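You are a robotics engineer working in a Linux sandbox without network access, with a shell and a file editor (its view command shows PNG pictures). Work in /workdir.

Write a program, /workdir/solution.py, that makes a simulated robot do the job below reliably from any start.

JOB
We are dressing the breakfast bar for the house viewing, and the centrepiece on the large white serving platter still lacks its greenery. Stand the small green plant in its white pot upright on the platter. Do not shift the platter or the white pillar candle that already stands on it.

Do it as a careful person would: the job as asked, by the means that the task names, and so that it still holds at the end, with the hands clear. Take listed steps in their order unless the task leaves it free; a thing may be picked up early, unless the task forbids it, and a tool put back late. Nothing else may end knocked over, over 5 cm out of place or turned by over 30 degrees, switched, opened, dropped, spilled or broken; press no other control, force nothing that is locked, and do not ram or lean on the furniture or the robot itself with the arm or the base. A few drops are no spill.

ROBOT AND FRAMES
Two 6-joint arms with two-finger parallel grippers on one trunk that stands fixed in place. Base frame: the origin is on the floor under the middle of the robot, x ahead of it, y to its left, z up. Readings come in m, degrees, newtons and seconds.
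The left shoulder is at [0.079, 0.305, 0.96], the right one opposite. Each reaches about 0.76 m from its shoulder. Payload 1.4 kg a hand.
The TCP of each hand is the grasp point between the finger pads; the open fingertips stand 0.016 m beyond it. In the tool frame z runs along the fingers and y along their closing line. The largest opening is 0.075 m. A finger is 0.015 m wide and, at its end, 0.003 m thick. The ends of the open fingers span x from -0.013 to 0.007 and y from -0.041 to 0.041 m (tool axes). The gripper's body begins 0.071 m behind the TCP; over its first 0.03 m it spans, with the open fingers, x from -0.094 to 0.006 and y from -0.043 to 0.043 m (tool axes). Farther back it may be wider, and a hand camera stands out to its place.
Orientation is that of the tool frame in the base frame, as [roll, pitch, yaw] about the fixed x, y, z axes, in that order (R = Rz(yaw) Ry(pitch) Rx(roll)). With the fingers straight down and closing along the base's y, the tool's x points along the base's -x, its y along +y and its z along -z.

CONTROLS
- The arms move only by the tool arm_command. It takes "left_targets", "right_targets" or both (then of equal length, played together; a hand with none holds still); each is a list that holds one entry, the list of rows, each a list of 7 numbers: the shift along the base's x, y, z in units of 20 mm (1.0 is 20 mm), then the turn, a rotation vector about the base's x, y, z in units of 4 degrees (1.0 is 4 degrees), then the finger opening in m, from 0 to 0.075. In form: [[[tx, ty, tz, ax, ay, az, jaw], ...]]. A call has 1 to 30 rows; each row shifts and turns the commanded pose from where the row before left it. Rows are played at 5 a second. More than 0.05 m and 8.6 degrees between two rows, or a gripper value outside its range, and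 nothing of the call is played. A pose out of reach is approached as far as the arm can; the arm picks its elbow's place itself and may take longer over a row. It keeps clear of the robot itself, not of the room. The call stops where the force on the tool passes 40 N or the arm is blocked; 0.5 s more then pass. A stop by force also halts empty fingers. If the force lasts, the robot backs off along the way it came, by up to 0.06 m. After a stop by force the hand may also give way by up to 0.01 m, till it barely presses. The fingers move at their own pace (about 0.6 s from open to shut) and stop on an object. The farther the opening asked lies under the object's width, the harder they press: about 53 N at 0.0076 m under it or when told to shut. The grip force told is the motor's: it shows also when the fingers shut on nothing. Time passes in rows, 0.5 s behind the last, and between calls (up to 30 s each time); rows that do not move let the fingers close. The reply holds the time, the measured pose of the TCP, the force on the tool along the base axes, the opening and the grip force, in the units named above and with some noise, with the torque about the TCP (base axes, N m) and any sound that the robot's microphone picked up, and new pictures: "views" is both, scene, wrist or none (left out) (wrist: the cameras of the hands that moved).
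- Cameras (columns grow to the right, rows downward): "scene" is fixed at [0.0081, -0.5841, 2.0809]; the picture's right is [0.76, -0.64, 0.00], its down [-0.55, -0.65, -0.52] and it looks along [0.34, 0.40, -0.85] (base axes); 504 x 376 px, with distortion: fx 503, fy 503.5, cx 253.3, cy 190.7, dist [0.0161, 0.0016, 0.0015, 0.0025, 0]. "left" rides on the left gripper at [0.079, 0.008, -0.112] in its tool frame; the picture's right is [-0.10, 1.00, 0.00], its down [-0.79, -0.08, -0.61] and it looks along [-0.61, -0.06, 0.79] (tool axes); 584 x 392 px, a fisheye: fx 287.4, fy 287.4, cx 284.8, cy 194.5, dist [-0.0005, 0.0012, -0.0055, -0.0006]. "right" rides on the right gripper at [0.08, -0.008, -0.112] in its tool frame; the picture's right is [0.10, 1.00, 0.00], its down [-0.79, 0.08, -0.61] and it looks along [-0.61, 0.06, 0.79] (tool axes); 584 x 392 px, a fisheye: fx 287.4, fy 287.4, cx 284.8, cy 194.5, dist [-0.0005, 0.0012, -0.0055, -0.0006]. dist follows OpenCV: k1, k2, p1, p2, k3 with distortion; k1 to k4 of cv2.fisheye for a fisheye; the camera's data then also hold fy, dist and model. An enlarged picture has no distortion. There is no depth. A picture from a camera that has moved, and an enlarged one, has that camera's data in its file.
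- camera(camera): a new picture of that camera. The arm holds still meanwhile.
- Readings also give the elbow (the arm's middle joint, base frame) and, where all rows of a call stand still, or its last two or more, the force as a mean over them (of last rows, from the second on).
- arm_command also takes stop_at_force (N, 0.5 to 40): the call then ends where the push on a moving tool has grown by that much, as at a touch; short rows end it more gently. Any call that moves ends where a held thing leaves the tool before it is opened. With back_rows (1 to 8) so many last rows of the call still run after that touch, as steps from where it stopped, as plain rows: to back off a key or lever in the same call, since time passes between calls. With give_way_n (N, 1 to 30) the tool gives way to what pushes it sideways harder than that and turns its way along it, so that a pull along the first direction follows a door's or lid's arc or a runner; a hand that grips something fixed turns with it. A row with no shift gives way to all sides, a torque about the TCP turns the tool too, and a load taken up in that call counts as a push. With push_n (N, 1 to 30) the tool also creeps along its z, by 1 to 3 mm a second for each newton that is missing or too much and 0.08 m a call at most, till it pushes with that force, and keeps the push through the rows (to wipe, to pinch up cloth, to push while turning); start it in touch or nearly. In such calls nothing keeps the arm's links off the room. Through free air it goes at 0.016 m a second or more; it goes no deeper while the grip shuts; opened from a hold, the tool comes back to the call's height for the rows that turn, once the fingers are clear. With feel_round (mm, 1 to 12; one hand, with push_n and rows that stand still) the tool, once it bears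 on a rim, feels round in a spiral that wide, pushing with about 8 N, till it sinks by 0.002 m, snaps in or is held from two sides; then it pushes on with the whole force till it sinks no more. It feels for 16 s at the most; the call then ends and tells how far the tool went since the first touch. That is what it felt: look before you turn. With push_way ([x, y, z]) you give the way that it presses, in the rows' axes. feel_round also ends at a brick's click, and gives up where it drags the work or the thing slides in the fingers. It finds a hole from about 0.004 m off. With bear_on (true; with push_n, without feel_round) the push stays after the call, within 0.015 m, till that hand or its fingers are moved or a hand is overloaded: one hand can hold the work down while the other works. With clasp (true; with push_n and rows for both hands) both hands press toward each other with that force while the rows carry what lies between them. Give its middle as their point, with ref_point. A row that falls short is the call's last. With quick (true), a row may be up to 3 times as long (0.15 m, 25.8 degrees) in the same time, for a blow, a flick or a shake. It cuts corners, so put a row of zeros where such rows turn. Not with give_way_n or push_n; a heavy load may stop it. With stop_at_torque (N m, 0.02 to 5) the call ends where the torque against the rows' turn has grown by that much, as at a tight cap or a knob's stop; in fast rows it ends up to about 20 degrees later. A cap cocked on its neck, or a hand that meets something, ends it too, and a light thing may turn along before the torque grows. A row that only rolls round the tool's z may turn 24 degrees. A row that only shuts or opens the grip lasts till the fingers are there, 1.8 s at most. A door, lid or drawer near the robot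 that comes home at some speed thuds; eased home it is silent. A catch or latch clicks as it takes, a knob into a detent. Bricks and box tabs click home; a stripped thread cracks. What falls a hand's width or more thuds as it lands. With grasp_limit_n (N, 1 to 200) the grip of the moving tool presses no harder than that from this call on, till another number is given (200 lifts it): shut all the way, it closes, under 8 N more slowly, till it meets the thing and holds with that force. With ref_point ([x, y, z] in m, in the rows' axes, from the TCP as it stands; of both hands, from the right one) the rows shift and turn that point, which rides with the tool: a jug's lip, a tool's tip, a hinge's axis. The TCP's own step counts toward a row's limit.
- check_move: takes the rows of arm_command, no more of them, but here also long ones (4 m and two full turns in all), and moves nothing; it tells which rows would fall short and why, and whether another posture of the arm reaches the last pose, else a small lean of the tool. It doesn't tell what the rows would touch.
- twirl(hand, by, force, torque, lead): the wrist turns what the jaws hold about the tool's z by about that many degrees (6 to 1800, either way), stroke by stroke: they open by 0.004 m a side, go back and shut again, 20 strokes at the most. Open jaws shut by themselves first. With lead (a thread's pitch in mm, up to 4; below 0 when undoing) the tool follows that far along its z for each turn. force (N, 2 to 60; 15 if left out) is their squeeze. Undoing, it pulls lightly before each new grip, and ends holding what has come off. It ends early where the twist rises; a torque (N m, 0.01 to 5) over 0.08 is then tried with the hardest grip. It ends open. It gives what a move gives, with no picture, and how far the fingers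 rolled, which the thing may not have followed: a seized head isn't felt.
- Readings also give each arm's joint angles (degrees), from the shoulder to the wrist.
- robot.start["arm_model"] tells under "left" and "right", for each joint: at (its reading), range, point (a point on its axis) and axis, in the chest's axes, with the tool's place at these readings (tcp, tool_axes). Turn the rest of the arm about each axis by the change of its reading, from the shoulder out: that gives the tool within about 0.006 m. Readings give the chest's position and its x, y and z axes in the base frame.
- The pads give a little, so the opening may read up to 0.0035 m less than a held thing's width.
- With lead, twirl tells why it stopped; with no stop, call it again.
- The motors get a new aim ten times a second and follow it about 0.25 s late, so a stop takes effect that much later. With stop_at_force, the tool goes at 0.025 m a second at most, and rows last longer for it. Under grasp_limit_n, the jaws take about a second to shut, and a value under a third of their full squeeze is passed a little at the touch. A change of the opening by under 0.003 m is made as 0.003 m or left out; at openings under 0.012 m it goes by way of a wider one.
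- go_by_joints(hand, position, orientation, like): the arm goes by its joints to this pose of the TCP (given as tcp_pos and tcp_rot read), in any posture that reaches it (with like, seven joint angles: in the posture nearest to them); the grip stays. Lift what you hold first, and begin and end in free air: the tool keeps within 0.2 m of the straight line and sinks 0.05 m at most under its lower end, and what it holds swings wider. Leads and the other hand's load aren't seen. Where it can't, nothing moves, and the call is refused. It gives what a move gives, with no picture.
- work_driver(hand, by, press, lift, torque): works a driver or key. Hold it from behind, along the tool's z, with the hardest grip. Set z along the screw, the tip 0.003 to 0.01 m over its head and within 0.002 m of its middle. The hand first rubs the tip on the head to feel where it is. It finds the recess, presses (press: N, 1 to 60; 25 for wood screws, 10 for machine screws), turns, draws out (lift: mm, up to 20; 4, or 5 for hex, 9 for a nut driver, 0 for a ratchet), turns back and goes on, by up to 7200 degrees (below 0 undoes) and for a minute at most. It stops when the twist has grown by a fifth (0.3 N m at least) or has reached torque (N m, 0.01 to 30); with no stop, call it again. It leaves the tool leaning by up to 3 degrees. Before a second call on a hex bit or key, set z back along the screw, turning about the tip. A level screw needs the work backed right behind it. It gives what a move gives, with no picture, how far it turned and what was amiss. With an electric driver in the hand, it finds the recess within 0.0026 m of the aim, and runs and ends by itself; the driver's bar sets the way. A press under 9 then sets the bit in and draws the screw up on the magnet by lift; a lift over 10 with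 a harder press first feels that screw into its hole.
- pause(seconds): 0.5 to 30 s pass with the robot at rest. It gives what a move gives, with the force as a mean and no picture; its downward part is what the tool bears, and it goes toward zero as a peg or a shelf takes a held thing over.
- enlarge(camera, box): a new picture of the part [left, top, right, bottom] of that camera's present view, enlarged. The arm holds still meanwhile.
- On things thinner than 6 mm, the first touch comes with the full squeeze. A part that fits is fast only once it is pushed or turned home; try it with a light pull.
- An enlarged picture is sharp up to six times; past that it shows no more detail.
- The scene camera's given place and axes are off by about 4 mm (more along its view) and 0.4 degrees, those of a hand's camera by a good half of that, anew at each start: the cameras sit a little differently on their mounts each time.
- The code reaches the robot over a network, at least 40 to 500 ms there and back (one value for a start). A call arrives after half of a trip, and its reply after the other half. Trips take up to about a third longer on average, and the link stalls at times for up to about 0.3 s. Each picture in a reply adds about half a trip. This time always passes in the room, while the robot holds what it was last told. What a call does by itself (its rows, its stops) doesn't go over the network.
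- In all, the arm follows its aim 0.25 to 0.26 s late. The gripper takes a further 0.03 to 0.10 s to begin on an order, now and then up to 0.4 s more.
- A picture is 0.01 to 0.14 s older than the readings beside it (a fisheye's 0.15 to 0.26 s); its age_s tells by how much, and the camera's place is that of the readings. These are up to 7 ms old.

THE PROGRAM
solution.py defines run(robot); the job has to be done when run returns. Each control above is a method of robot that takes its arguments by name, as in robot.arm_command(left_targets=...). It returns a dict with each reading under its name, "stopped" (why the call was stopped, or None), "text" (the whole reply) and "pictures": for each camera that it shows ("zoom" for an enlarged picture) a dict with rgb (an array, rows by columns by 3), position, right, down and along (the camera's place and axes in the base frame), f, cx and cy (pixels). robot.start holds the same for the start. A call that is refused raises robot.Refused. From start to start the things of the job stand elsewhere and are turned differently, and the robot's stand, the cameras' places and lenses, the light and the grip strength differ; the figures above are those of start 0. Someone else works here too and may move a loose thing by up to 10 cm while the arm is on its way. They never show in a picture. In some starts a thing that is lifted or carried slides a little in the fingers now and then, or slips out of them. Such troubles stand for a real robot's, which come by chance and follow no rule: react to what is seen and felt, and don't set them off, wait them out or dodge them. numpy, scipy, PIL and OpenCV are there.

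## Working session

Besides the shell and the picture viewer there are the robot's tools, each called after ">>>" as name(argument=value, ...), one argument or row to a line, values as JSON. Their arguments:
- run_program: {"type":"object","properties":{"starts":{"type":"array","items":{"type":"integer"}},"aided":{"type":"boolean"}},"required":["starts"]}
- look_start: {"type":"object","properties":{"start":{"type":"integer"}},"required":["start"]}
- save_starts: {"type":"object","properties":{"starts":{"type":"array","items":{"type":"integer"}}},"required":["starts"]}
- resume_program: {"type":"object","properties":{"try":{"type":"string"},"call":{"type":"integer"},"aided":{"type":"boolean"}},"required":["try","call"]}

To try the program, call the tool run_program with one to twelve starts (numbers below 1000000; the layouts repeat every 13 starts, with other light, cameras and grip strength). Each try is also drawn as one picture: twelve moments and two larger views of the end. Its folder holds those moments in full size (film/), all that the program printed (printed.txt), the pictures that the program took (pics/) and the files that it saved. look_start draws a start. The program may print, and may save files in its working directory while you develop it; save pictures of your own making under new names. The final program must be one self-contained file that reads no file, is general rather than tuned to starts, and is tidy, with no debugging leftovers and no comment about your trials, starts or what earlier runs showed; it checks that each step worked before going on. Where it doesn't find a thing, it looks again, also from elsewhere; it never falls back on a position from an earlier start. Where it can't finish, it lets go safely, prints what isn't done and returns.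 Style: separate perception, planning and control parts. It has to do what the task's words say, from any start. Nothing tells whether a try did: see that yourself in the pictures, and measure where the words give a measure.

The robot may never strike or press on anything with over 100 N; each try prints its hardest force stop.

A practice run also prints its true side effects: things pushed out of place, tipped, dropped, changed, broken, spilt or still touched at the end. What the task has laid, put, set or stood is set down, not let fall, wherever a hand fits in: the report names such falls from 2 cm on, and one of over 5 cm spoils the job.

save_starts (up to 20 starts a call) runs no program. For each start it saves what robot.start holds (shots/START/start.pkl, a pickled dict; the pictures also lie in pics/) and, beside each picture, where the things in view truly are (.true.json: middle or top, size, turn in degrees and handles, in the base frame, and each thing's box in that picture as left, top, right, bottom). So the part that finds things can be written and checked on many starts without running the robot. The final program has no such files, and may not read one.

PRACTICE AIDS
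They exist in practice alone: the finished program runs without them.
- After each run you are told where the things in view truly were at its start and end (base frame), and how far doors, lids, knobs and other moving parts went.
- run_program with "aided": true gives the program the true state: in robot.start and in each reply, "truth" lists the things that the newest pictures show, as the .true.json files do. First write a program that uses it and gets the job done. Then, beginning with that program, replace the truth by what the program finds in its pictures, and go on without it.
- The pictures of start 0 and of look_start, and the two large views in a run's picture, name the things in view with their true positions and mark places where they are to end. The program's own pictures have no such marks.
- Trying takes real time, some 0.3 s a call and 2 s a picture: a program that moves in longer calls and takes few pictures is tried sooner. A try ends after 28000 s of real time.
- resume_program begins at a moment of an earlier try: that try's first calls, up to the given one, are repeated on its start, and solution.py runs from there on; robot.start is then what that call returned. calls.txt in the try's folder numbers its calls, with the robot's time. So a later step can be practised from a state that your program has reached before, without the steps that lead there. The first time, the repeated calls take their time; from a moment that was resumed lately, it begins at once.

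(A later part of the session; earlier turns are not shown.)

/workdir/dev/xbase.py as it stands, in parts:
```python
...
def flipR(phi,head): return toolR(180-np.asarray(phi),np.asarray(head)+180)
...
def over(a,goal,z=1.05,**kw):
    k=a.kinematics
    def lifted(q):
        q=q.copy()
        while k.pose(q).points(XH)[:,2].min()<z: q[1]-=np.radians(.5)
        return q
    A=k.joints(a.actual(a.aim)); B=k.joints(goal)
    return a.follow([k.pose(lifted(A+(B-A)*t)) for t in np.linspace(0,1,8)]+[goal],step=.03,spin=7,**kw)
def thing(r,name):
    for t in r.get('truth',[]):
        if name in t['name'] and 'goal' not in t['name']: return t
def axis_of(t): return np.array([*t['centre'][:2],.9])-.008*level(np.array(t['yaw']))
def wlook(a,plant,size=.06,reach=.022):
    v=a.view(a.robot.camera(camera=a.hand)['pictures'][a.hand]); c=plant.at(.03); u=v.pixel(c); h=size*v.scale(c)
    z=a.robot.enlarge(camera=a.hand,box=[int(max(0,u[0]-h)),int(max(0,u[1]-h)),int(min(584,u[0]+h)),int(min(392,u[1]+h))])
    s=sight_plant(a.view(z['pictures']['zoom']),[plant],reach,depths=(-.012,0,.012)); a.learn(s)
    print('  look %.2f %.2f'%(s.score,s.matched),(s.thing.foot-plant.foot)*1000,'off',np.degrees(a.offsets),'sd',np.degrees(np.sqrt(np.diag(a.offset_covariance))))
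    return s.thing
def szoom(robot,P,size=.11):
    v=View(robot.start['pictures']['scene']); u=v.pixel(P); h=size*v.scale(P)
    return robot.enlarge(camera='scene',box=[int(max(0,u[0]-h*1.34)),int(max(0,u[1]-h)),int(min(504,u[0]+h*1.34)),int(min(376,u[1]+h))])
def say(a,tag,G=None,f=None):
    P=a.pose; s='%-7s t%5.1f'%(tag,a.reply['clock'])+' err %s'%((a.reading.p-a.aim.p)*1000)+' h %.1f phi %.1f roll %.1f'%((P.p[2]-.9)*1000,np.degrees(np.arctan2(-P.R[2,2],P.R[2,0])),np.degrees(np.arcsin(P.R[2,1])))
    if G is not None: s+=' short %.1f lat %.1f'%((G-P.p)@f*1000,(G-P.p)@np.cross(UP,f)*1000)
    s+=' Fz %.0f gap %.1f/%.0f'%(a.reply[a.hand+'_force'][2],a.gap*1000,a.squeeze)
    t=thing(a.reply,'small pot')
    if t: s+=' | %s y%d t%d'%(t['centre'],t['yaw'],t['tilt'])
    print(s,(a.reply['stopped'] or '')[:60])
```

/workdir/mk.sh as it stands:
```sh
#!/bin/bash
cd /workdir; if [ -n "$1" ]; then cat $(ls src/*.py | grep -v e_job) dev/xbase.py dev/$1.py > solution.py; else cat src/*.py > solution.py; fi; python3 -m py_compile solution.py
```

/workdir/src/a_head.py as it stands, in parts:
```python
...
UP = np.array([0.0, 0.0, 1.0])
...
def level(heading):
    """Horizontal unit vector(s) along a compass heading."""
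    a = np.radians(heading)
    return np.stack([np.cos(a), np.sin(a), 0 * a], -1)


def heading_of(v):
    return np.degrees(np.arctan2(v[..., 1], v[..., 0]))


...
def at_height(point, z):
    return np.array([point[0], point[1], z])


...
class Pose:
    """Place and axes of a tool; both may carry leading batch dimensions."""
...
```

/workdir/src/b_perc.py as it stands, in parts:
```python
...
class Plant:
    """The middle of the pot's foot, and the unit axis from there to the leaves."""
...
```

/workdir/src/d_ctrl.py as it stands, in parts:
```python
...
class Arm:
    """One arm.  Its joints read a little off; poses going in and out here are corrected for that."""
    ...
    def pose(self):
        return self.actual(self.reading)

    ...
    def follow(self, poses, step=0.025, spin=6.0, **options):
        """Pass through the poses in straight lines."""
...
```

```bash
cd /workdir; cat src/b_perc.py
```

```text
# =============================================================== perception

def fixed_camera_doubt(eye):
    """Twists about the origin by which the scene camera may sit off its given place."""
    spin = np.radians(0.3) * np.eye(3)
    return np.block([[0.003 * np.eye(3), np.cross(eye, spin).T], [np.zeros((3, 3)), spin]])


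class View:
    """One picture with its camera: projection, rays and colour measures."""

    def __init__(self, picture, doubt=None):
        self.rgb = np.asarray(picture["rgb"])
        self.size = np.array(self.rgb.shape[1::-1])
        self.eye = np.array(picture["position"], float)
        self.axes = np.array([picture["right"], picture["down"], picture["along"]], float)
        self.focal = np.array([picture["f"], picture.get("fy", picture["f"])], float)
        self.centre = np.array([picture["cx"], picture["cy"]], float)
        self.fisheye = picture.get("model") == "fisheye"
        self.dist = picture.get("dist")
        self._doubt = doubt if doubt is not None else fixed_camera_doubt(self.eye)
        self._tones = {}
        self._leaves = None

    def doubt(self, point):
        """Columns of twists about `point`: one standard deviation each of the camera's unknown error."""
        shift, spin = self._doubt[:3], self._doubt[3:]
        return np.vstack([shift + np.cross(spin.T, point).T, spin])

    def _distort(self, xy):
        if self.dist is None:
            return xy
        k, r2 = self.dist, dot(xy, xy)[..., None]
        if self.fisheye:
            return xy * (1 + r2 * (k[0] + r2 * (k[1] + r2 * (k[2] + r2 * k[3]))))
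        r2 = np.minimum(r2, 4.0)
        skew = np.array([k[3], k[2]])
        return xy * (1 + r2 * (k[0] + r2 * (k[1] + r2 * k[4])) + 2 * (xy @ skew)[..., None]) + r2 * skew

    def pixel(self, points):
        d = (points - self.eye) @ self.axes.T
        if self.fisheye:
            off = np.linalg.norm(d[..., :2], axis=-1, keepdims=True) + 1e-12
            xy = d[..., :2] / off * np.minimum(np.arctan2(off, d[..., 2:]), 1.6)
        else:
            xy = d[..., :2] / np.maximum(d[..., 2:], 1e-3)
        return self.centre + self.focal * self._distort(xy)

    def ray(self, uv):
        xy = seen = (np.asarray(uv, float) - self.centre) / self.focal
        for _ in range(4):
            xy = xy + seen - self._distort(xy)
        angle = np.linalg.norm(xy, axis=-1, keepdims=True)
        if self.fisheye:
            return np.concatenate([np.sin(angle) * unit(xy), np.cos(angle)], -1) @ self.axes
        return unit(np.concatenate([xy, np.ones_like(angle)], -1)) @ self.axes

    def on_level(self, uv, z):
        """Where the rays through these pixels meet a horizontal plane."""
        d = self.ray(uv)
        return self.eye + d * (z - self.eye[2]) / np.minimum(d[..., 2:], -1e-3)

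    def scale(self, point):
        """Pixels per metre at a point."""
        side = unit(np.cross(point - self.eye, self.axes[1])) * 1e-3
        return np.linalg.norm(self.pixel(point + side) - self.pixel(point)) * 1e3

    def shows(self, uv, margin=2):
        return ((uv >= margin) & (uv <= self.size - 1 - margin)).all(-1)

    def tones(self, blur):
        """Log brightness and two colour contrasts; their steps do not depend on the light."""
        blur = round(max(blur, 0.7), 1)
        if blur not in self._tones:
            c = np.log(cv2.GaussianBlur(self.rgb.astype(np.float32), (0, 0), blur) + 12)
            self._tones[blur] = np.dstack([c.mean(2), 2 * (c[..., 2] - c[..., 0]), 2 * (c[..., 1] - c[..., 0])])
        return self._tones[blur]

    def leaves(self):
        """Mask of leaf-green pixels."""
        if self._leaves is None:
            c = np.log(cv2.GaussianBlur(self.rgb.astype(np.float32), (0, 0), 0.8) + 4)
            over_red, over_blue = c[..., 1] - c[..., 0], c[..., 1] - c[..., 2]
            self._leaves = ((over_red > 0.14) & (over_blue > 0.12) & (over_red + over_blue > 0.4)).astype(np.float32)
        return self._leaves


def sample(image, uv):
    """Bilinear look-up at an array of pixel positions."""
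    flat = uv.reshape(-1, 2).astype(np.float32)
    rows = np.resize(flat, (-(-len(flat) // 1024), 1024, 2))
    values = cv2.remap(image, rows, None, cv2.INTER_LINEAR, borderMode=cv2.BORDER_REPLICATE)
    return values.reshape(-1, *image.shape[2:])[:len(flat)].reshape(*uv.shape[:-1], *image.shape[2:])


def edge_frames(view, points, ahead):
    """Pixels of outline points, with the outline's direction and normal in the picture."""
    uv = view.pixel(points)
    along = unit(view.pixel(ahead) - uv)
    return uv, along, np.stack([along[..., 1], -along[..., 0]], -1)


def edge_strength(tones, uv, along, normal, reach):
    """From 0 to 1: how clearly an edge runs through each pixel in the expected direction."""
    across, lengthwise = (np.linalg.norm(sample(tones, uv + reach * d) - sample(tones, uv - reach * d), axis=-1)
                          for d in (normal, along))
    step = np.maximum(across - lengthwise, 0)
    return step / (step + 0.15)


def snap_to_edges(view, points, ahead, reach):
    """The strongest edge within `reach` pixels of each outline point: pixels, normals, weights."""
    uv, along, normal = edge_frames(view, points, ahead)
    offsets = np.arange(-reach - 0.5, reach + 0.51, 0.25)
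    lines = uv[:, None] + offsets[:, None] * normal[:, None]
    profile = sum(sample(view.tones(0.9), lines + k * along[:, None]) for k in (-1.5, 0, 1.5)) / 3
    slope, offsets = np.linalg.norm(profile[:, 4:] - profile[:, :-4], axis=-1), offsets[2:-2]
    best = (slope * np.exp(-0.5 * (offsets / (0.7 * reach)) ** 2)).argmax(1)
    slope = slope[np.arange(len(best)), best]
    leafy = sample(view.leaves(), lines).mean(1) > 0.15
    return uv + offsets[best, None] * normal, normal, slope / (slope + 0.04) * view.shows(uv) * ~leafy


def fit_edges(view, outline, pivot, spread, shift, reaches):
    """Move an outline onto the picture's edges.

    The outline may shift and turn about `pivot` by `spread @ draw`, where `draw` is a priori
    standard normal.  Returns the draw, its covariance, and each point's share in the match.
    """
    scale = view.scale(pivot)
    noise = 1.0 + 6e-4 * scale

    def placed(draw):
        twist = spread @ draw
        Q = turn(twist[3:])
        eye = pivot + (view.eye - pivot - twist[:3]) @ Q
        return [pivot + twist[:3] + (P - pivot) @ Q.T for P in outline(eye)]

    def misses(draw):
        return dot(view.pixel(placed(draw)[0]) - found, normal)

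    def residuals(draw):
        miss = misses(draw) / noise
        return np.concatenate([weight * np.sign(miss) * np.sqrt(np.log1p((3 * miss) ** 2)) / 3, draw])

    draw = np.linalg.pinv(spread[:3]) @ shift
    for reach in reaches:
        found, normal, weight = snap_to_edges(view, *placed(draw), max(2.0, reach * scale))
        fit = least_squares(residuals, draw, max_nfev=12)
        draw = fit.x
    matched = (np.abs(misses(draw)) < 0.6 * noise) & (weight > 0.35)
    return draw, np.linalg.inv(fit.jac.T @ fit.jac), matched


def wall_radius(height):
    return FOOT_RADIUS + FOOT_ROUNDING + TAPER * (height - FOOT_ROUNDING)


@dataclass
class Plant:
    """The middle of the pot's foot, and the unit axis from there to the leaves."""
    foot: np.ndarray
    axis: np.ndarray

    BODY_POINTS = 52        # the outline's first points lie on the wall and foot, the rest on the lip

    def at(self, height):
        return self.foot + height * self.axis

    @property
    def tilt(self):
        return np.degrees(np.arccos(np.clip(self.axis[2], -1, 1)))

    @classmethod
    def resting(cls, place, axis, floor):
        """The plant with its foot over `place`, let down until it touches the floor."""
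        lean = np.hypot(axis[0], axis[1])
        pot = FOOT_ROUNDING * (axis[2] - 1) - FOOT_RADIUS * lean
        crown = CROWN_HEIGHT * axis[2] - np.hypot(0.9 * CROWN_RADIUS * lean, CROWN_DEPTH * axis[2])
        return cls(at_height(place, floor - min(pot, crown)), axis)

    def rings(self, eye):
        """A maker of points around the axis (angle 0 faces the eye), and the angle of the wall's silhouette."""
        height = (eye - self.foot) @ self.axis
        out = eye - self.at(height)
        near, side = unit(out), np.cross(self.axis, unit(out))

        def ring(radius, z, angle):
            radius, z, angle = (v[:, None] for v in np.broadcast_arrays(radius, z, angle))
            return self.foot + radius * (np.cos(angle) * near + np.sin(angle) * side) + z * self.axis

        return ring, np.arccos(np.clip(wall_radius(height) / max(np.linalg.norm(out), 1e-6), -0.95, 0.95))

    def outline(self, eye):
        """Points on the pot's visible edges, and for each a point a little farther along the edge."""
        ring, grazing = self.rings(eye)
        z, sweep = np.linspace(0.006, 0.052, 16), np.linspace(-0.85, 0.85, 20)
        points = [ring(wall_radius(z), z, side * grazing) for side in (-1, 1)]
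        ahead = [ring(wall_radius(z + 1e-3), z + 1e-3, side * grazing) for side in (-1, 1)]
        from_below = (eye - self.foot) @ self.axis < 0
        arc = np.pi - sweep * (np.pi - grazing) if from_below else sweep * grazing
        core = ring(FOOT_RADIUS, FOOT_ROUNDING, arc)
        step = ring(FOOT_RADIUS, FOOT_ROUNDING, arc + 0.05) - core
        outward = unit(np.cross(step, eye - core))
        outward *= -np.sign(dot(outward, self.at(0.03) - core))[:, None]
        points.append(core + FOOT_ROUNDING * outward)
        ahead.append(points[-1] + step)
        rim = LIP_RADIUS if (eye - self.foot) @ self.axis < LIP_TOP else LIP_RADIUS - 0.0018
        for radius, z in ((LIP_RADIUS, WALL_TOP), (rim, LIP_TOP)):
            points.append(ring(radius, z, 1.5 * sweep[::2]))
            ahead.append(ring(radius, z, 1.5 * sweep[::2] + 0.05))
        return np.vstack(points), np.vstack(ahead)

    def patches(self, eye):
        """Points that should show bare pot, and points that should show leaves."""
        ring, grazing = self.rings(eye)
        z, angle = (v.ravel() for v in np.meshgrid([0.005, 0.015, 0.025], [-0.6, 0.0, 0.6]))
        around = np.linspace(0, 2 * np.pi, 12, endpoint=False)
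        return ring(wall_radius(z), z, angle * grazing), ring(0.6 * CROWN_RADIUS, CROWN_HEIGHT, around)


def match_plant(view, plant, reach, step=0.002, depths=(0.0,)):
    """Slide a plant across the line of sight to where it matches best: (score, shift)."""
    sight = unit(plant.at(0.03) - view.eye)
    side = unit(np.cross(sight, view.axes[1]))
    shifts = grid(reach, step) @ np.array([side, np.cross(sight, side)])
    pixels = step * view.scale(plant.foot)
    tones, leaves = view.tones(0.5 * pixels), view.leaves()
    best = (-np.inf, None)
    for depth in depths:
        trial = Plant(plant.foot + depth * sight, plant.axis)
        points, ahead = trial.outline(view.eye)
        _, along, normal = edge_frames(view, points, ahead)
        uv, bare, crown = (view.pixel(P + shifts[:, None]) for P in (points, *trial.patches(view.eye)))
        hidden = np.maximum(sample(leaves, uv), ~view.shows(uv))
        strength = edge_strength(tones, uv, along, normal, max(1.2, pixels)) * (1 - hidden) + 0.2 * hidden
        greenness = np.where(view.shows(crown), sample(leaves, crown), 0.7).mean(1)
        score = (strength[:, :Plant.BODY_POINTS].mean(1) + 0.25 * strength[:, Plant.BODY_POINTS:].mean(1)
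                 + 0.25 * (greenness - 1) - 0.2 * sample(leaves, bare).mean(1))
        if score.max() > best[0]:
            best = (score.max(), shifts[score.argmax()] + depth * sight)
    return best


def resting_axes(step=15):
    """The ways a plant comes to rest: standing, on its side, or on its leaves."""
    lying = [tilted(LYING_TILT, heading) for heading in range(0, 360, step)]
    return [UP, *lying, -UP, *(tilted(162, heading) for heading in range(0, 360, 60))]


def plant_slack(plant):
    """How far a resting plant may shift and turn from a rough estimate (columns of twists)."""
    if plant.tilt < 30:
        return np.diag([0.03, 0.03, 0.0005, 0.003, 0.003, 0.003])
    if plant.tilt < 120:
        return np.diag([0.03, 0.03, 0.001, 0.04, 0.04, 0.3])
    return np.diag([0.03, 0.03, 0.004, 0.2, 0.2, 0.2])


def find_crowns(view):
    """Rays to the leaf-green patches that could be the small plant on the counter, likeliest first."""
    solid = cv2.morphologyEx(view.leaves().astype(np.uint8), cv2.MORPH_CLOSE, np.ones((5, 5)))
    count, _, stats, middles = cv2.connectedComponentsWithStats(solid)
    crowns = []
    for area, middle in zip(stats[1:count, cv2.CC_STAT_AREA], middles[1:count]):
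        place = view.on_level(middle, COUNTER_Z + 0.065)
        size = area / (np.pi * (0.04 * view.scale(place)) ** 2)
        if 0.2 < size < 2.5 and 0.2 < place[0] < 0.85 and abs(place[1]) < 0.65:
            crowns.append((abs(np.log(size)), middle))
    return [middle for _, middle in sorted(crowns, key=lambda crown: crown[0])]


def resting_guesses(view, crown, floor_at):
    """The plant in each way of resting, with its leaves on the given pixel."""
    guesses = []
    for axis in resting_axes():
        place = view.on_level(crown, COUNTER_Z + 0.06)
        for _ in range(3):
            plant = Plant.resting(place, axis, floor_at(place))
            place = view.on_level(crown, plant.at(CROWN_HEIGHT)[2]) - CROWN_HEIGHT * axis
        guesses.append(plant)
    return guesses


@dataclass
class Sighting:
    """A fitted thing, how well it matched, and what the fit says about the camera's error."""
    thing: object
    score: float
    matched: float
    camera_draw: np.ndarray
    camera_covariance: np.ndarray


def sight_plant(view, guesses, reach, depths=(0.0,)):
    """Match each guess roughly, fit the best few closely, and keep the best of those."""
    rough = sorted(((*match_plant(view, guess, reach, depths=depths), guess) for guess in guesses),
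                   key=lambda trial: -trial[0])
    sightings = []
    for score, shift, guess in rough[:3]:
        if score < rough[0][0] - 0.15:
            break
        slack = plant_slack(guess)
        spread = np.hstack([slack, -view.doubt(guess.foot)])
        draw, covariance, matched = fit_edges(view, guess.outline, guess.foot, spread, shift, (0.004, 0.002, 0.0012))
        seen, actual = (Plant(guess.foot + twist[:3], turn(twist[3:]) @ guess.axis)
                        for twist in (spread @ draw, slack @ draw[:6]))
        score = match_plant(view, seen, 0.0, step=0.001)[0] - 0.004 * draw @ draw
        sightings.append(Sighting(actual, score, matched[:Plant.BODY_POINTS].mean(), draw[6:], covariance[6:, 6:]))
    return max(sightings, key=lambda sighting: sighting.score)
```

```bash
cd /workdir; cat src/d_ctrl.py; cat dev/xbase.py; cat dev/exp7.py; cat dev/lib.py
```

```text
# ================================================================== control

class Arm:
    """One arm.  Its joints read a little off; poses going in and out here are corrected for that."""

    OFFSET_DOUBT = np.radians([0.7, 0.7, 0.7, 2.5, 2.5, 2.5])
    OFFSET_DRIFT = np.radians([0.15, 0.2, 0.2, 0.4, 0.4, 0.4])

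    def __init__(self, robot, hand):
        self.robot, self.hand = robot, hand
        self.kinematics = Kinematics(robot.start, hand)
        self.offsets = np.zeros(6)
        self.offset_covariance = np.diag(self.OFFSET_DOUBT ** 2)
        self.jaw = JAW_OPEN
        self._note(robot.start)
        self.aim = self.reading

    def _note(self, reply):
        self.reply = reply
        self.reading = Pose(np.array(reply[f"{self.hand}_tcp_pos"]),
                            Rotation.from_euler("xyz", reply[f"{self.hand}_tcp_rot"], degrees=True).as_matrix())
        self.gap = reply[f"{self.hand}_finger_gap"]
        self.squeeze = reply[f"{self.hand}_grasp_force"]

    def actual(self, read):
        return self.kinematics.pose(self.kinematics.joints(read) + self.offsets)

    def as_read(self, actual):
        return self.kinematics.pose(self.kinematics.joints(actual) - self.offsets)

    @property
    def pose(self):
        return self.actual(self.reading)

    # ---- the hand's camera

    def view(self, picture):
        """A picture of this hand's camera, placed where the hand actually is."""
        pose = self.pose
        Q = pose.R @ self.reading.R.T
        moved = dict(picture, position=pose.p + Q @ (np.array(picture["position"]) - self.reading.p))
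        for axis in ("right", "down", "along"):
            moved[axis] = Q @ np.array(picture[axis])
        q = self.kinematics.joints(pose)
        twists = []
        for nudge in self._offset_spread().T:
            other = self.kinematics.pose(q + 0.01 * nudge)
            spin = turn_between(self.kinematics.pose(q).R, other.R)
            twists.append(100 * np.concatenate([other.p - self.kinematics.pose(q).p - np.cross(spin, pose.p), spin]))
        return View(moved, np.array(twists).T)

    def _offset_spread(self):
        return np.linalg.cholesky(self.offset_covariance + np.diag(self.OFFSET_DRIFT ** 2))

    def learn(self, sighting):
        """Improve the joint offsets from a sighting made with this hand's camera."""
        spread = self._offset_spread()
        self.offsets = self.offsets + spread @ sighting.camera_draw
        self.offset_covariance = spread @ sighting.camera_covariance @ spread.T

    # ---- moving

    def play(self, aims, rest=1, **options):
        """Send the aims (as the joints read them) as rows; returns why it stopped early, or None."""
        rows = []
        for aim in aims + [aims[-1] if aims else self.aim] * rest:
            spin = np.degrees(turn_between(self.aim.R, aim.R))
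            rows.append([float(v) for v in (*((aim.p - self.aim.p) / 0.02), *(spin / 4), self.jaw)])
            self.aim = aim
        for first in range(0, len(rows), 30):
            self._note(self.robot.arm_command(**{f"{self.hand}_targets": [rows[first:first + 30]]}, **options))
            if self.reply["stopped"]:
                self.aim = self.reading
                return self.reply["stopped"]
        return None

    def follow(self, poses, step=0.025, spin=6.0, **options):
        """Pass through the poses in straight lines."""
        aims, last = [], self.aim
        for pose in poses:
            goal = self.as_read(pose)
            distance, angle = last.gap_to(goal)
            count = int(max(1, np.ceil(distance / step), np.ceil(angle / spin)))
            aims += [last.towards(goal, (i + 1) / count) for i in range(count)]
            last = goal
        return self.play(aims, **options)

import pickle
np.set_printoptions(precision=1,suppress=True,linewidth=170)
def toolR(pitch,head):
    p,h=np.broadcast_arrays(np.radians(pitch),np.radians(head))
    z=np.stack([np.cos(p)*np.cos(h),np.cos(p)*np.sin(h),-np.sin(p)],-1); y=np.stack([-np.sin(h),np.cos(h),0*h],-1)
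    return np.stack([np.cross(y,z),y,z],-1)
def flipR(phi,head): return toolR(180-np.asarray(phi),np.asarray(head)+180)
XH=np.array([[x,y,z] for x,z in((.005,.016),(-.01,.016),(-.092,-.046),(-.094,-.1),(.009,-.05)) for y in(-.043,.043)]+[[.092,y,z] for y in(-.02,.02) for z in(-.1,-.125)])
def over(a,goal,z=1.05,**kw):
    k=a.kinematics
    def lifted(q):
        q=q.copy()
        while k.pose(q).points(XH)[:,2].min()<z: q[1]-=np.radians(.5)
        return q
    A=k.joints(a.actual(a.aim)); B=k.joints(goal)
    return a.follow([k.pose(lifted(A+(B-A)*t)) for t in np.linspace(0,1,8)]+[goal],step=.03,spin=7,**kw)
def thing(r,name):
    for t in r.get('truth',[]):
        if name in t['name'] and 'goal' not in t['name']: return t
def axis_of(t): return np.array([*t['centre'][:2],.9])-.008*level(np.array(t['yaw']))
def wlook(a,plant,size=.06,reach=.022):
    v=a.view(a.robot.camera(camera=a.hand)['pictures'][a.hand]); c=plant.at(.03); u=v.pixel(c); h=size*v.scale(c)
    z=a.robot.enlarge(camera=a.hand,box=[int(max(0,u[0]-h)),int(max(0,u[1]-h)),int(min(584,u[0]+h)),int(min(392,u[1]+h))])
    s=sight_plant(a.view(z['pictures']['zoom']),[plant],reach,depths=(-.012,0,.012)); a.learn(s)
    print('  look %.2f %.2f'%(s.score,s.matched),(s.thing.foot-plant.foot)*1000,'off',np.degrees(a.offsets),'sd',np.degrees(np.sqrt(np.diag(a.offset_covariance))))
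    return s.thing
def szoom(robot,P,size=.11):
    v=View(robot.start['pictures']['scene']); u=v.pixel(P); h=size*v.scale(P)
    return robot.enlarge(camera='scene',box=[int(max(0,u[0]-h*1.34)),int(max(0,u[1]-h)),int(min(504,u[0]+h*1.34)),int(min(376,u[1]+h))])
def say(a,tag,G=None,f=None):
    P=a.pose; s='%-7s t%5.1f'%(tag,a.reply['clock'])+' err %s'%((a.reading.p-a.aim.p)*1000)+' h %.1f phi %.1f roll %.1f'%((P.p[2]-.9)*1000,np.degrees(np.arctan2(-P.R[2,2],P.R[2,0])),np.degrees(np.arcsin(P.R[2,1])))
    if G is not None: s+=' short %.1f lat %.1f'%((G-P.p)@f*1000,(G-P.p)@np.cross(UP,f)*1000)
    s+=' Fz %.0f gap %.1f/%.0f'%(a.reply[a.hand+'_force'][2],a.gap*1000,a.squeeze)
    t=thing(a.reply,'small pot')
    if t: s+=' | %s y%d t%d'%(t['centre'],t['yaw'],t['tilt'])
    print(s,(a.reply['stopped'] or '')[:60])
def run(robot):
    s=robot.start
    G=axis_of(thing(s,'small pot'))
    hand='right' if np.hypot(G[0]-.06,G[1]+.3)<.58 else 'left'
    a=Arm(robot,hand); rad=heading_of(G-a.kinematics.root)
    h=rad-61; f=level(h)
    if a.pose.p[2]<1: a.follow([Pose(at_height(a.pose.p-[.02,0,0],1.0),a.pose.R)])
    over(a,Pose(G-.12*f+.10*UP,flipR(35,h)),rest=2,views='scene'); say(a,'look')
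    if thing(a.reply,'small pot')['tilt']>10: szoom(robot,np.array(thing(a.reply,'small pot')['centre'])); return
    pl=wlook(a,Plant(G,UP))
    for i in range(3): a.play([],rest=3); say(a,'wait')
    a.follow([Pose(pl.foot-.09*f+.06*UP,flipR(44,h))],rest=2); say(a,'look')
    pl=wlook(a,pl); G=pl.foot
    for phi,h0 in((36,.046),(44,.034),(52,.02),(60,.018)):
        a.follow([Pose(G-.085*f+(h0+.015)*UP,flipR(phi,h))]); 
        for dz in(.006,0,-.005,-.01):
            a.follow([Pose(G-.085*f+(h0+dz)*UP,flipR(phi,h))],step=.003,rest=2); say(a,'%d %.0f'%(phi,(h0+dz)*1000))
        a.follow([Pose(G-.085*f+(h0+.015)*UP,flipR(phi,h))]); 
    a.follow([Pose(pl.foot-.09*f+.06*UP,flipR(44,h))],rest=2); say(a,'look')
    pl=wlook(a,pl)
import json,pickle,glob,sys,time,os
_src=''.join(open(f).read() for f in sorted(glob.glob('/workdir/src/*.py')))
exec(compile(_src,'src','exec'))
np.set_printoptions(precision=3,suppress=True,linewidth=170)
def loadp(f):
    p=json.load(open(f.replace('.png','.json'))); p['rgb']=cv2.imread(f)[:,:,::-1].copy(); return p
def loadv(f): return View(loadp(f))
def startof(n): return pickle.load(open(f'/workdir/shots/{n}/start.pkl','rb'))
def crop(view,c,half,pts=(),size=300,label=''):
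    u=view.pixel(c); k=size/2/(half*view.scale(c)); M=np.array([[k,0,size/2-k*u[0]],[0,k,size/2-k*u[1]]])
    im=cv2.warpAffine(np.ascontiguousarray(view.rgb[:,:,::-1]),M,(size,size),flags=cv2.INTER_CUBIC)
    for P,col in zip(pts,((0,0,255),(255,255,0),(0,255,255))):
        for a in view.pixel(P)@M[:,:2].T+M[:,2]: cv2.circle(im,(int(round(a[0])),int(round(a[1]))),1,col,-1)
    cv2.putText(im,label,(3,12),0,.4,(0,255,255),1)
    return im
def sheet(ims,n,f='/workdir/dev/t.png'):
    ims=list(ims)
    while len(ims)%n: ims.append(ims[0]*0)
    cv2.imwrite(f,np.vstack([np.hstack(ims[i:i+n]) for i in range(0,len(ims),n)]))
```

View /workdir/start0/pics/000_scene.png

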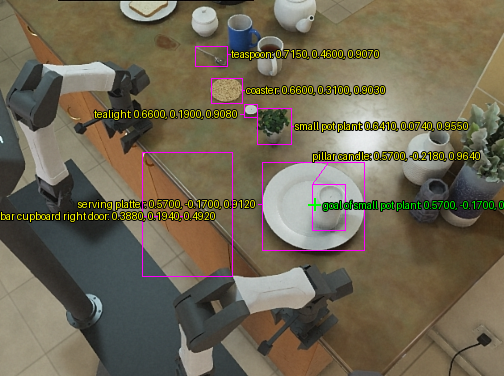

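```bash
cd /workdir; cat runs/010_start4/printed.txt | cut -c1-200; ls runs/009_start5/pics runs/009_start5/film; cat dev/exp6.py; cat runs/009_start5/printed.txt | cut -c1-220
```

```text
look    t  9.6 err [-3.1 -0.7  1.7] h 101.5 phi 35.1 roll 0.1 Fz 0 gap 74.9/0 | [0.488, 0.301, 0.955] y-138 t0 
  look 0.65 0.87 [4.5 6.2 0. ] off [ 0.   0.4  0.2 -1.8  2.9 -0.9] sd [0.7 0.6 0.7 1.6 0.9 2. ]
wait    t 12.1 err [-3.  -0.8  1.7] h 89.0 phi 38.1 roll -1.2 Fz -1 gap 74.9/0 | [0.488, 0.301, 0.955] y-138 t0 
wait    t 13.4 err [-3.  -0.8  1.7] h 89.0 phi 38.1 roll -1.2 Fz -1 gap 74.9/0 | [0.488, 0.301, 0.955] y-138 t0 
wait    t 14.8 err [-2.9 -0.8  1.8] h 89.1 phi 38.1 roll -1.2 Fz -1 gap 74.9/0 | [0.488, 0.301, 0.955] y-138 t0 
look    t 16.4 err [ 0.9  1.4 -2.4] h 57.3 phi 43.4 roll 0.3 Fz -0 gap 74.9/0 | [0.488, 0.301, 0.955] y-138 t0 
  look 0.63 0.85 [ 0.4 -0.6  0. ] off [ 0.   0.6  0.3 -2.   2.6 -1. ] sd [0.7 0.5 0.7 1.5 0.7 1.9]
36 52   t 20.7 err [ 0.4 -0.2  5.1] h 56.9 phi 36.5 roll -0.5 Fz 1 gap 74.9/0 | [0.488, 0.301, 0.955] y-138 t0 
36 46   t 22.4 err [ 0.1 -0.1  5. ] h 50.8 phi 36.5 roll -0.5 Fz 1 gap 74.9/0 | [0.488, 0.301, 0.955] y-138 t0 
36 41   t 24.0 err [ 0.1 -0.   5.4] h 46.2 phi 36.5 roll -0.6 Fz 1 gap 74.9/0 | [0.488, 0.301, 0.955] y-138 t0 
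36 36   t 25.5 err [-0.  -0.4  4. ] h 39.8 phi 36.5 roll -0.6 Fz 1 gap 74.9/0 | [0.488, 0.301, 0.955] y-138 t0 
44 40   t 30.1 err [0.1 0.8 1.6] h 41.3 phi 43.4 roll 0.0 Fz 0 gap 74.9/0 | [0.488, 0.301, 0.955] y-138 t0 
44 34   t 31.8 err [0.5 0.9 4.8] h 38.6 phi 43.5 roll -0.6 Fz 1 gap 74.9/0 | [0.488, 0.301, 0.955] y-138 t0 
44 29   t 33.3 err [0.2 1.  6.3] h 35.1 phi 43.6 roll -0.8 Fz 2 gap 74.9/0 | [0.488, 0.301, 0.955] y-138 t0 
44 24   t 34.9 err [-0.   0.9  5.9] h 29.7 phi 43.6 roll -0.8 Fz 1 gap 74.9/0 | [0.488, 0.301, 0.955] y-138 t0 
52 26   t 39.5 err [-0.7  0.8  1.1] h 26.9 phi 51.8 roll -0.1 Fz 0 gap 74.9/0 | [0.488, 0.301, 0.955] y-138 t0 
52 20   t 41.2 err [-0.1  0.9  4.1] h 23.9 phi 51.8 roll -0.4 Fz 1 gap 74.9/0 | [0.488, 0.301, 0.955] y-138 t0 
52 15   t 42.7 err [-0.4  0.9  5.7] h 20.6 phi 51.8 roll -0.7 Fz 2 gap 74.9/0 | [0.488, 0.301, 0.955] y-138 t0 
52 10   t 44.3 err [-0.2  0.7  5.1] h 15.0 phi 51.8 roll -0.9 Fz 2 gap 74.9/0 | [0.488, 0.301, 0.955] y-138 t0 
60 24   t 48.8 err [-0.1  0.   2.1] h 26.0 phi 59.5 roll -0.5 Fz 0 gap 74.9/0 | [0.488, 0.301, 0.955] y-138 t0 
60 18   t 50.6 err [-0.5 -0.   4.5] h 22.4 phi 59.5 roll -0.7 Fz 2 gap 74.9/0 | [0.488, 0.301, 0.955] y-138 t0 
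60 13   t 52.1 err [0.2 0.4 5.8] h 18.7 phi 59.5 roll -1.0 Fz 1 gap 74.9/0 | [0.488, 0.301, 0.955] y-138 t0 
60 8    t 53.7 err [-0.   0.3  5.7] h 13.6 phi 59.5 roll -1.0 Fz 1 gap 74.9/0 | [0.488, 0.301, 0.955] y-138 t0 
look    t 56.7 err [-1.7 -1.9 -0. ] h 59.9 phi 44.5 roll 0.0 Fz -0 gap 74.9/0 | [0.488, 0.301, 0.955] y-138 t0 
  look 0.65 0.83 [0.3 1.8 0. ] off [ 0.   0.7  0.4 -2.1  2.4 -1.1] sd [0.7 0.5 0.7 1.5 0.6 1.9]
runs/009_start5/film:
00_0s.png
01_7s.png
02_7s.png
03_9s.png
04_10s.png
05_16s.png
06_16s.png
07_22s.png
08_28s.png
09_35s.png
10_35s.png
11_35s.png

runs/009_start5/pics:
000_left.json
000_left.png
000_right.json
000_right.png
000_scene.json
000_scene.png
002_left.json
002_left.png
002_scene.json
002_scene.png
003_left.json
003_left.png
003_scene.json
003_scene.png
004_left.json
004_left.png
004_scene.json
004_scene.png
005_left.json
005_left.png
006_left.json
006_left.png
007_left.json
007_left.png
008_left.json
008_left.png
010_zoom.json
010_zoom.png
011_left.json
011_left.png
012_left.json
012_left.png
013_left.json
013_left.png
015_zoom.json
015_zoom.png
016_left.json
016_left.png
017_left.json
017_left.png
018_left.json
018_left.png
020_left.json
020_left.png
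021_left.json
021_left.png
022_left.json
022_left.png
def run(robot):
    try: go(robot)
    finally: pickle.dump(LOG,open('log.pkl','wb'))
def go(robot):
    s=robot.start
    G=axis_of(thing(s,'small pot'))
    hand='right' if np.hypot(G[0]-.06,G[1]+.3)<.55 else 'left'
    a=Arm(robot,hand); d=G-a.k.root; rad=np.degrees(np.arctan2(d[1],d[0]))
    h=rad+(62 if hand=='right' else -62); f=dirv(h); R=flipR(48,h)
    print(hand,'heading',h,'from',(h+180-thing(s,'small pot')['yaw'])%360)
    if a.p[2]<1: a.line([a.p[0]-0.02,a.p[1],1.0],tag='up')
    for back,z,phi in((.11,.10,35),(.10,.075,40),(.075,.07,48)):
        p=G-back*f+z*UP; print(a.k.slack(p,flipR(phi,h)))
        r=(a.over if back==.11 else a.line)(p,flipR(phi,h),tag='look',views='both',hold=2); rel(a,r,f)
        t=thing(r,'small pot')
        if t['tilt']>10: return
        G=axis_of(t)
    for back,z in((.05,.052),(.03,.043),(.015,.039),(.003,.038)):
        r=a.line(G-back*f+z*UP,R,step=.01,tag='in',views='wrist'); rel(a,r,f)
    zoom(robot,G+.05*UP)
    for j in(.066,.06,0):
        r=a.line(jaw=j,hold=4,grasp_limit_n=15,tag='close',views='wrist'); rel(a,r,f)
    zoom(robot,G+.05*UP)
    p=a.cp
    r=a.line(p+.05*UP,step=.008,tag='lift',views='wrist'); rel(a,r,f)
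    r=a.line(p+.05*UP-.04*f,step=.015,tag='carry',views='wrist'); rel(a,r,f)
    r=a.line(p+.05*UP,step=.015,tag='carry',views='wrist'); rel(a,r,f)
    r=a.line(p,step=.008,tag='down',views='wrist'); rel(a,r,f)
    r=a.line(jaw=.075,hold=3,tag='open',views='wrist'); rel(a,r,f)
    r=a.line(p-.075*f+.035*UP,step=.01,tag='back',views='wrist'); rel(a,r,f)
left heading -86.21673369762517 from 93.78326630237483
up       t  1.8 err [ 0.9 -1.2 -3. ] dq [ 0.3  0.7  0.1 -0.2 -0.   0.4] F [1.1, -1.1, -2.0] gap 0.075 0.0 
(np.float64(10.2274707248479), np.float64(0.08298428259390778))
look     t  7.5 err [0.3 2.8 2.9] dq [-0.3 -0.3 -0.5  0.3  0.4 -0.6] F [-1.9, -1.4, 0.1] gap 0.075 0.0 
      REL fwd 112.8 lat -0.4 tcpz 102.9 [0.479, 0.115, 0.955] yaw 0.0 tilt 0
(np.float64(17.87738200879885), np.float64(0.0941249756960505))
look     t  9.0 err [ 2.2  0.9 -0.6] dq [-0.2  0.9 -0.9  0.6 -0.6 -0.4] F [3.4, 1.7, 0.4] gap 0.075 0.0 
      REL fwd 100.8 lat -2.3 tcpz 74.4 [0.479, 0.115, 0.955] yaw 0.0 tilt 0
(np.float64(22.360246573600634), np.float64(0.0972764705255218))
look     t 10.5 err [ 0.8  0.9 -1.9] dq [-0.3  0.6 -0.2  0.1 -0.6 -0.3] F [4.3, 1.6, 0.0] gap 0.075 0.1 
      REL fwd 75.8 lat -0.9 tcpz 68.1 [0.479, 0.115, 0.955] yaw 0.0 tilt 0
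in       t 12.2 err [ 1.1  2.2 -0.5] dq [-0.5  0.5 -0.3  0.2 -0.7 -0.5] F [2.9, 1.1, 1.0] gap 0.075 0.1 
      REL fwd 52.1 lat -1.2 tcpz 51.5 [0.479, 0.115, 0.955] yaw 0.0 tilt 0
in       t 13.6 err [1.7 1.9 0.1] dq [-0.4  0.5 -0.5  0.2 -0.5 -0.4] F [-0.4, -0.6, -0.4] gap 0.075 0.1 
      REL fwd 31.8 lat -1.8 tcpz 43.1 [0.479, 0.115, 0.955] yaw 0.0 tilt 0
in       t 14.9 err [1.1 0.7 1. ] dq [-0.2  0.2 -0.3  0.1 -0.5 -0.2] F [2.4, 1.0, 0.7] gap 0.075 0.0 
      REL fwd 15.7 lat -1.1 tcpz 40.0 [0.479, 0.115, 0.955] yaw 0.0 tilt 0
in       t 16.1 err [0.8 0.5 1.1] dq [-0.2  0.1 -0.2  0.1 -0.5 -0.1] F [2.1, 0.3, -0.2] gap 0.075 0.1 
      REL fwd 3.5 lat -0.8 tcpz 39.1 [0.479, 0.115, 0.955] yaw 0.0 tilt 0
close    t 18.1 err [1.3 1.  0.5] dq [-0.2  0.1 -0.2  0.  -0.2 -0.2] F [3.5, 1.3, 1.0] gap 0.0659 0.1 
      REL fwd 4.0 lat -2.4 tcpz 38.5 [0.478, 0.115, 0.955] yaw 1.0 tilt 0
close    t 20.0 err [ 1.2  0.9 -0. ] dq [-0.2  0.2 -0.2  0.1 -0.1 -0. ] F [1.0, 0.4, -0.3] gap 0.0601 0.1 
      REL fwd 6.3 lat -2.4 tcpz 38.0 [0.478, 0.113, 0.955] yaw 4.0 tilt 1
close    t 22.4 err [ 1.5  0.8 -0.7] dq [-0.1  0.2 -0.1 -0.3 -0.1  0. ] F [2.8, 1.2, -0.1] gap 0.0502 12.2 
      REL fwd 10.1 lat 1.1 tcpz 37.3 [0.482, 0.11, 0.957] yaw 9.0 tilt 5
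lift     t 25.3 err [ -2.    2.5 -12.6] dq [-0.2  1.   0.8  0.1  0.6 -0. ] F [-0.1, 0.5, -3.9] gap 0.0491 16.0 
      REL fwd 13.5 lat 1.4 tcpz 75.4 [0.479, 0.108, 0.993] yaw 6.0 tilt 8
carry    t 26.8 err [ -2.6  -0.4 -10.6] dq [0.3 0.8 0.5 0.1 1.2 0.2] F [-2.7, -0.6, -3.6] gap 0.0491 16.2 
      REL fwd 15.4 lat 0.4 tcpz 77.4 [0.475, 0.143, 0.996] yaw 6.0 tilt 8
carry    t 28.3 err [-0.5  2.9 -9.2] dq [-0.3  1.2 -0.2  0.8  0.6 -0.6] F [3.4, 1.4, -1.7] gap 0.0491 16.1 
      REL fwd 12.9 lat 1.9 tcpz 78.8 [0.481, 0.109, 0.997] yaw 6.0 tilt 8
down     t 30.5 err [-1.   2.9  1.5] dq [-0.2 -0.5 -0.   0.7  0.7 -0.4] F [-2.1, 1.1, 0.4] gap 0.0491 16.1 
      REL fwd 12.8 lat 0.4 tcpz 39.5 [0.479, 0.109, 0.959] yaw 6.0 tilt 8
open     t 32.2 err [-0.7  2.9  1.6] dq [-0.2 -0.5  0.   0.5  0.7 -0.3] F [0.4, 0.3, 1.1] gap 0.075 0.2 
      REL fwd 4.0 lat 0.6 tcpz 39.6 [0.479, 0.117, 0.955] yaw 0.0 tilt 0
back     t 34.9 err [-0.9 -1.1 -4.3] dq [ 0.3 -0.   0.7 -0.7  0.7  0.5] F [-1.8, -1.3, -1.3] gap 0.075 0.1 
      REL fwd 75.0 lat 0.1 tcpz 68.7 [0.478, 0.117, 0.955] yaw 1.0 tilt 0
```

```bash
cd /workdir; python3 dev/tile.py dev/t.png 3 runs/009_start5/pics/010_zoom.png runs/009_start5/pics/015_zoom.png runs/009_start5/pics/008_left.png runs/009_start5/pics/013_left.png runs/009_start5/pics/016_left.png runs/009_start5/film/07_22s.png; cat dev/tile.py; ls runs/009_start5; ls dev/carve*; sed -n 1,60p dev/carve2.py
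```

```text
import sys,numpy as np,cv2
out=sys.argv[1]; n=int(sys.argv[2]); fs=sys.argv[3:]
ims=[cv2.imread(f) for f in fs]
H=max(i.shape[0] for i in ims); W=max(i.shape[1] for i in ims)
o=[]
for f,i in zip(fs,ims):
    c=np.zeros((H,W,3),np.uint8); c[:i.shape[0],:i.shape[1]]=i
    cv2.putText(c,'/'.join(f.replace('/pics','').split('/')[-2:]),(5,14),0,0.45,(0,255,255),1); o.append(c)
while len(o)%n: o.append(o[0]*0)
cv2.imwrite(out,np.vstack([np.hstack(o[i:i+n]) for i in range(0,len(o),n)]))
calls.txt
film
film.png
log.pkl
pics
printed.txt
solution.py
dev/carve.pkl
dev/carve.py
dev/carve2.py
from util import load
from potfit import *
import pickle
data=pickle.load(open('dev/carve.pkl','rb'))
g=np.arange(-.066,.0661,.002); gz=np.arange(.066,.125,.002)
V=np.stack(np.meshgrid(g,g,gz,indexing='ij'),-1)
miss=np.zeros(V.shape[:3]); ims=[]
for f,x,yaw in data:
    p=load(f); a=ax(x); e1=np.array([np.cos(np.radians(yaw)),np.sin(np.radians(yaw)),0]); e1=unit(e1-a*(e1@a)); e2=np.cross(a,e1)
    W=x[:3]+V@np.array([e1,e2,a]); uv=project(p,W)
    r=cv2.GaussianBlur(p['rgb'],(0,0),1).astype(float)
    m=((r[...,1]+4)/(r[...,0]+4)>1.13)&((r[...,1]+4)/(r[...,2]+4)>1.13)
    m=cv2.morphologyEx(m.astype(np.uint8),cv2.MORPH_CLOSE,np.ones((7,7)))
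    n,lab,st,_=cv2.connectedComponentsWithStats(m); c=project(p,x[:3]+.092*a).astype(int)
    w=lab[c[1]-15:c[1]+15,c[0]-15:c[0]+15]; w=w[w>0]
    if len(w)==0: continue
    m=(lab==np.bincount(w).argmax()).astype(np.uint8)
    h=cv2.convexHull(np.argwhere(m)[:,::-1].astype(np.int32)); m=np.zeros_like(m); cv2.fillPoly(m,[h],1); m=cv2.dilate(m,np.ones((3,3)))
    o=p['rgb'][:,:,::-1].copy(); cv2.polylines(o,[h],True,(0,0,255)); ims.append(cv2.resize(o[c[1]-100:c[1]+100,max(0,c[0]-170):c[0]+170],(255,150)))
    u=np.clip(uv.round().astype(int),0,583); miss+=m[u[...,1],u[...,0]]==0
K=miss<=2
P=V[K]; print(P.min(0),P.max(0))
for z in range(0,len(gz),3):
    Q=V[:,:,z][K[:,:,z]]
    if len(Q): print('%.3f'%gz[z],[int(round((Q[:,:2]@[np.cos(a),np.sin(a)]).max()*1000)) for a in np.radians(range(0,360,30))])
while len(ims)%6: ims.append(ims[0]*0)
cv2.imwrite('dev/t.png',np.vstack([np.hstack(ims[i:i+6]) for i in range(0,len(ims),6)]))
```

View /workdir/dev/t.png

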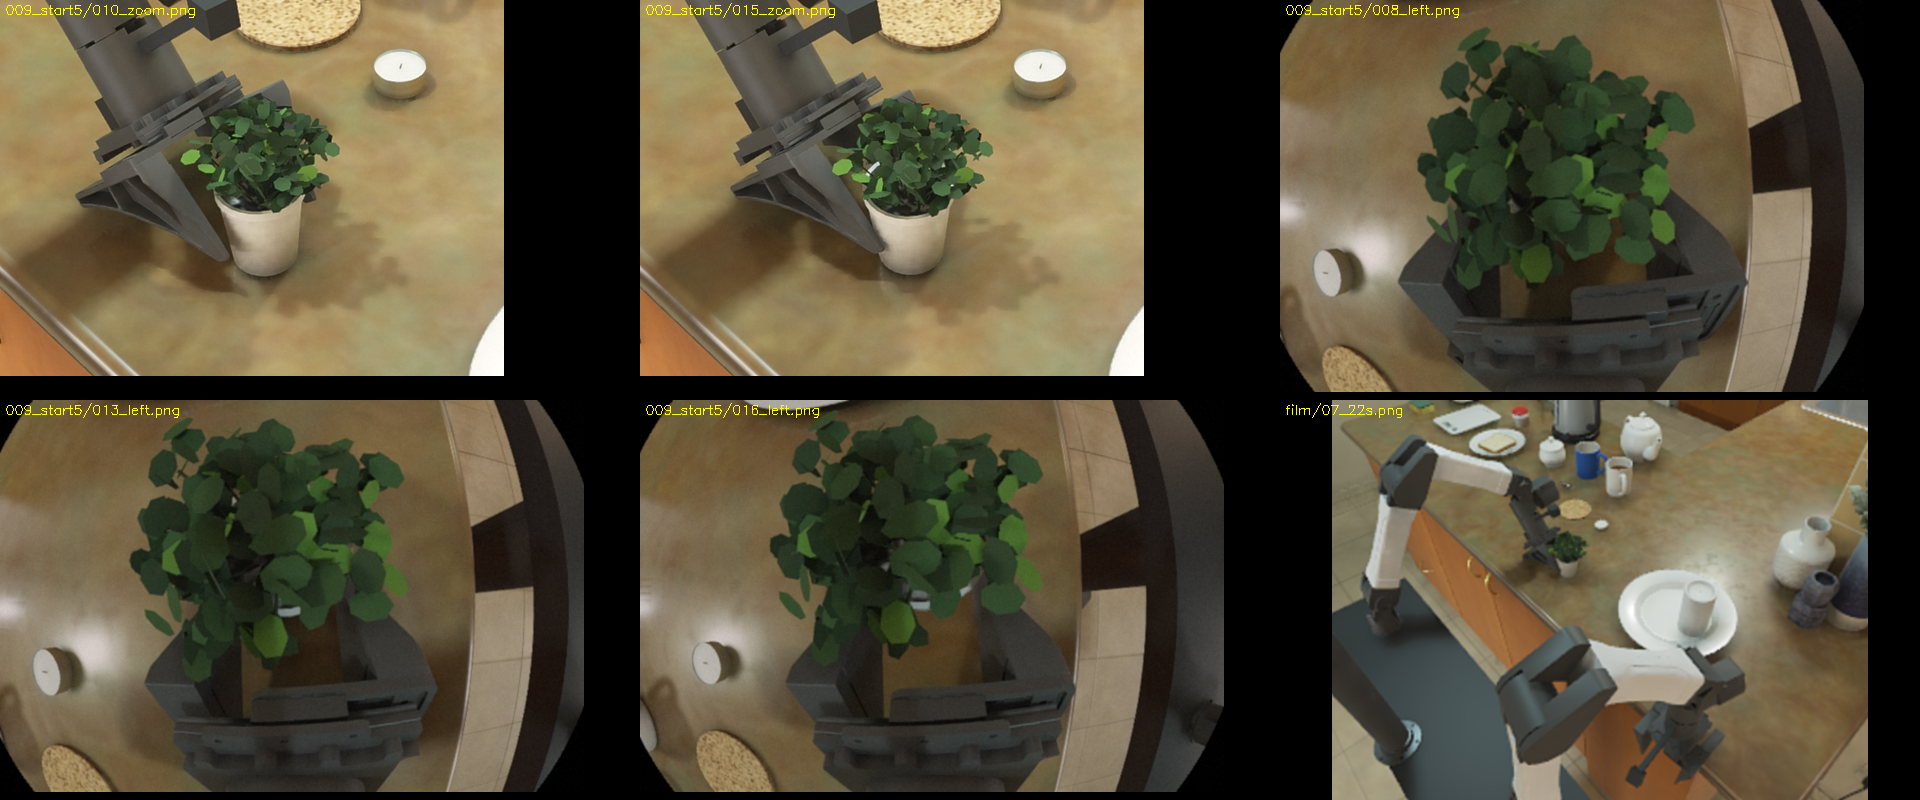

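```bash
cd /workdir; cat > dev/exp8.py <<'EOF'
def run(robot):
    s=robot.start
    G=axis_of(thing(s,'small pot'))
    hand='right' if np.hypot(G[0]-.06,G[1]+.3)<.58 else 'left'
    a=Arm(robot,hand); rad=heading_of(G-a.kinematics.root)
    h=rad-61; f=level(h)
    if a.pose.p[2]<1: a.follow([Pose(at_height(a.pose.p-[.02,0,0],1.0),a.pose.R)])
    over(a,Pose(G-.12*f+.10*UP,flipR(35,h)),rest=2,views='scene'); say(a,'look')
    if thing(a.reply,'small pot')['tilt']>10: szoom(robot,np.array(thing(a.reply,'small pot')['centre'])); return
    G=axis_of(thing(a.reply,'small pot'))
    pl=wlook(a,Plant(G,UP))
    a.follow([Pose(pl.foot-.09*f+.06*UP,flipR(44,h))],rest=2); say(a,'look')
    pl=wlook(a,pl); G=pl.foot
    for phi,h0 in((36,.036),(44,.024),(54,.01)):
        a.follow([Pose(G-.085*f+(h0+.02)*UP,flipR(phi,h))]); 
        for dz in(0,-.004,-.008,-.012,-.016,-.022):
            a.follow([Pose(G-.085*f+(h0+dz)*UP,flipR(phi,h))],step=.003,rest=2); say(a,'%d %.0f'%(phi,(h0+dz)*1000))
        szoom(robot,a.pose.p-.03*f)
        a.follow([Pose(G-.085*f+(h0+.03)*UP,flipR(phi,h))]); 
    a.follow([Pose(pl.foot-.09*f+.06*UP,flipR(44,h))],rest=2); say(a,'look')
    pl=wlook(a,pl)
EOF
./mk.sh exp8
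```

```text
(no output)
```

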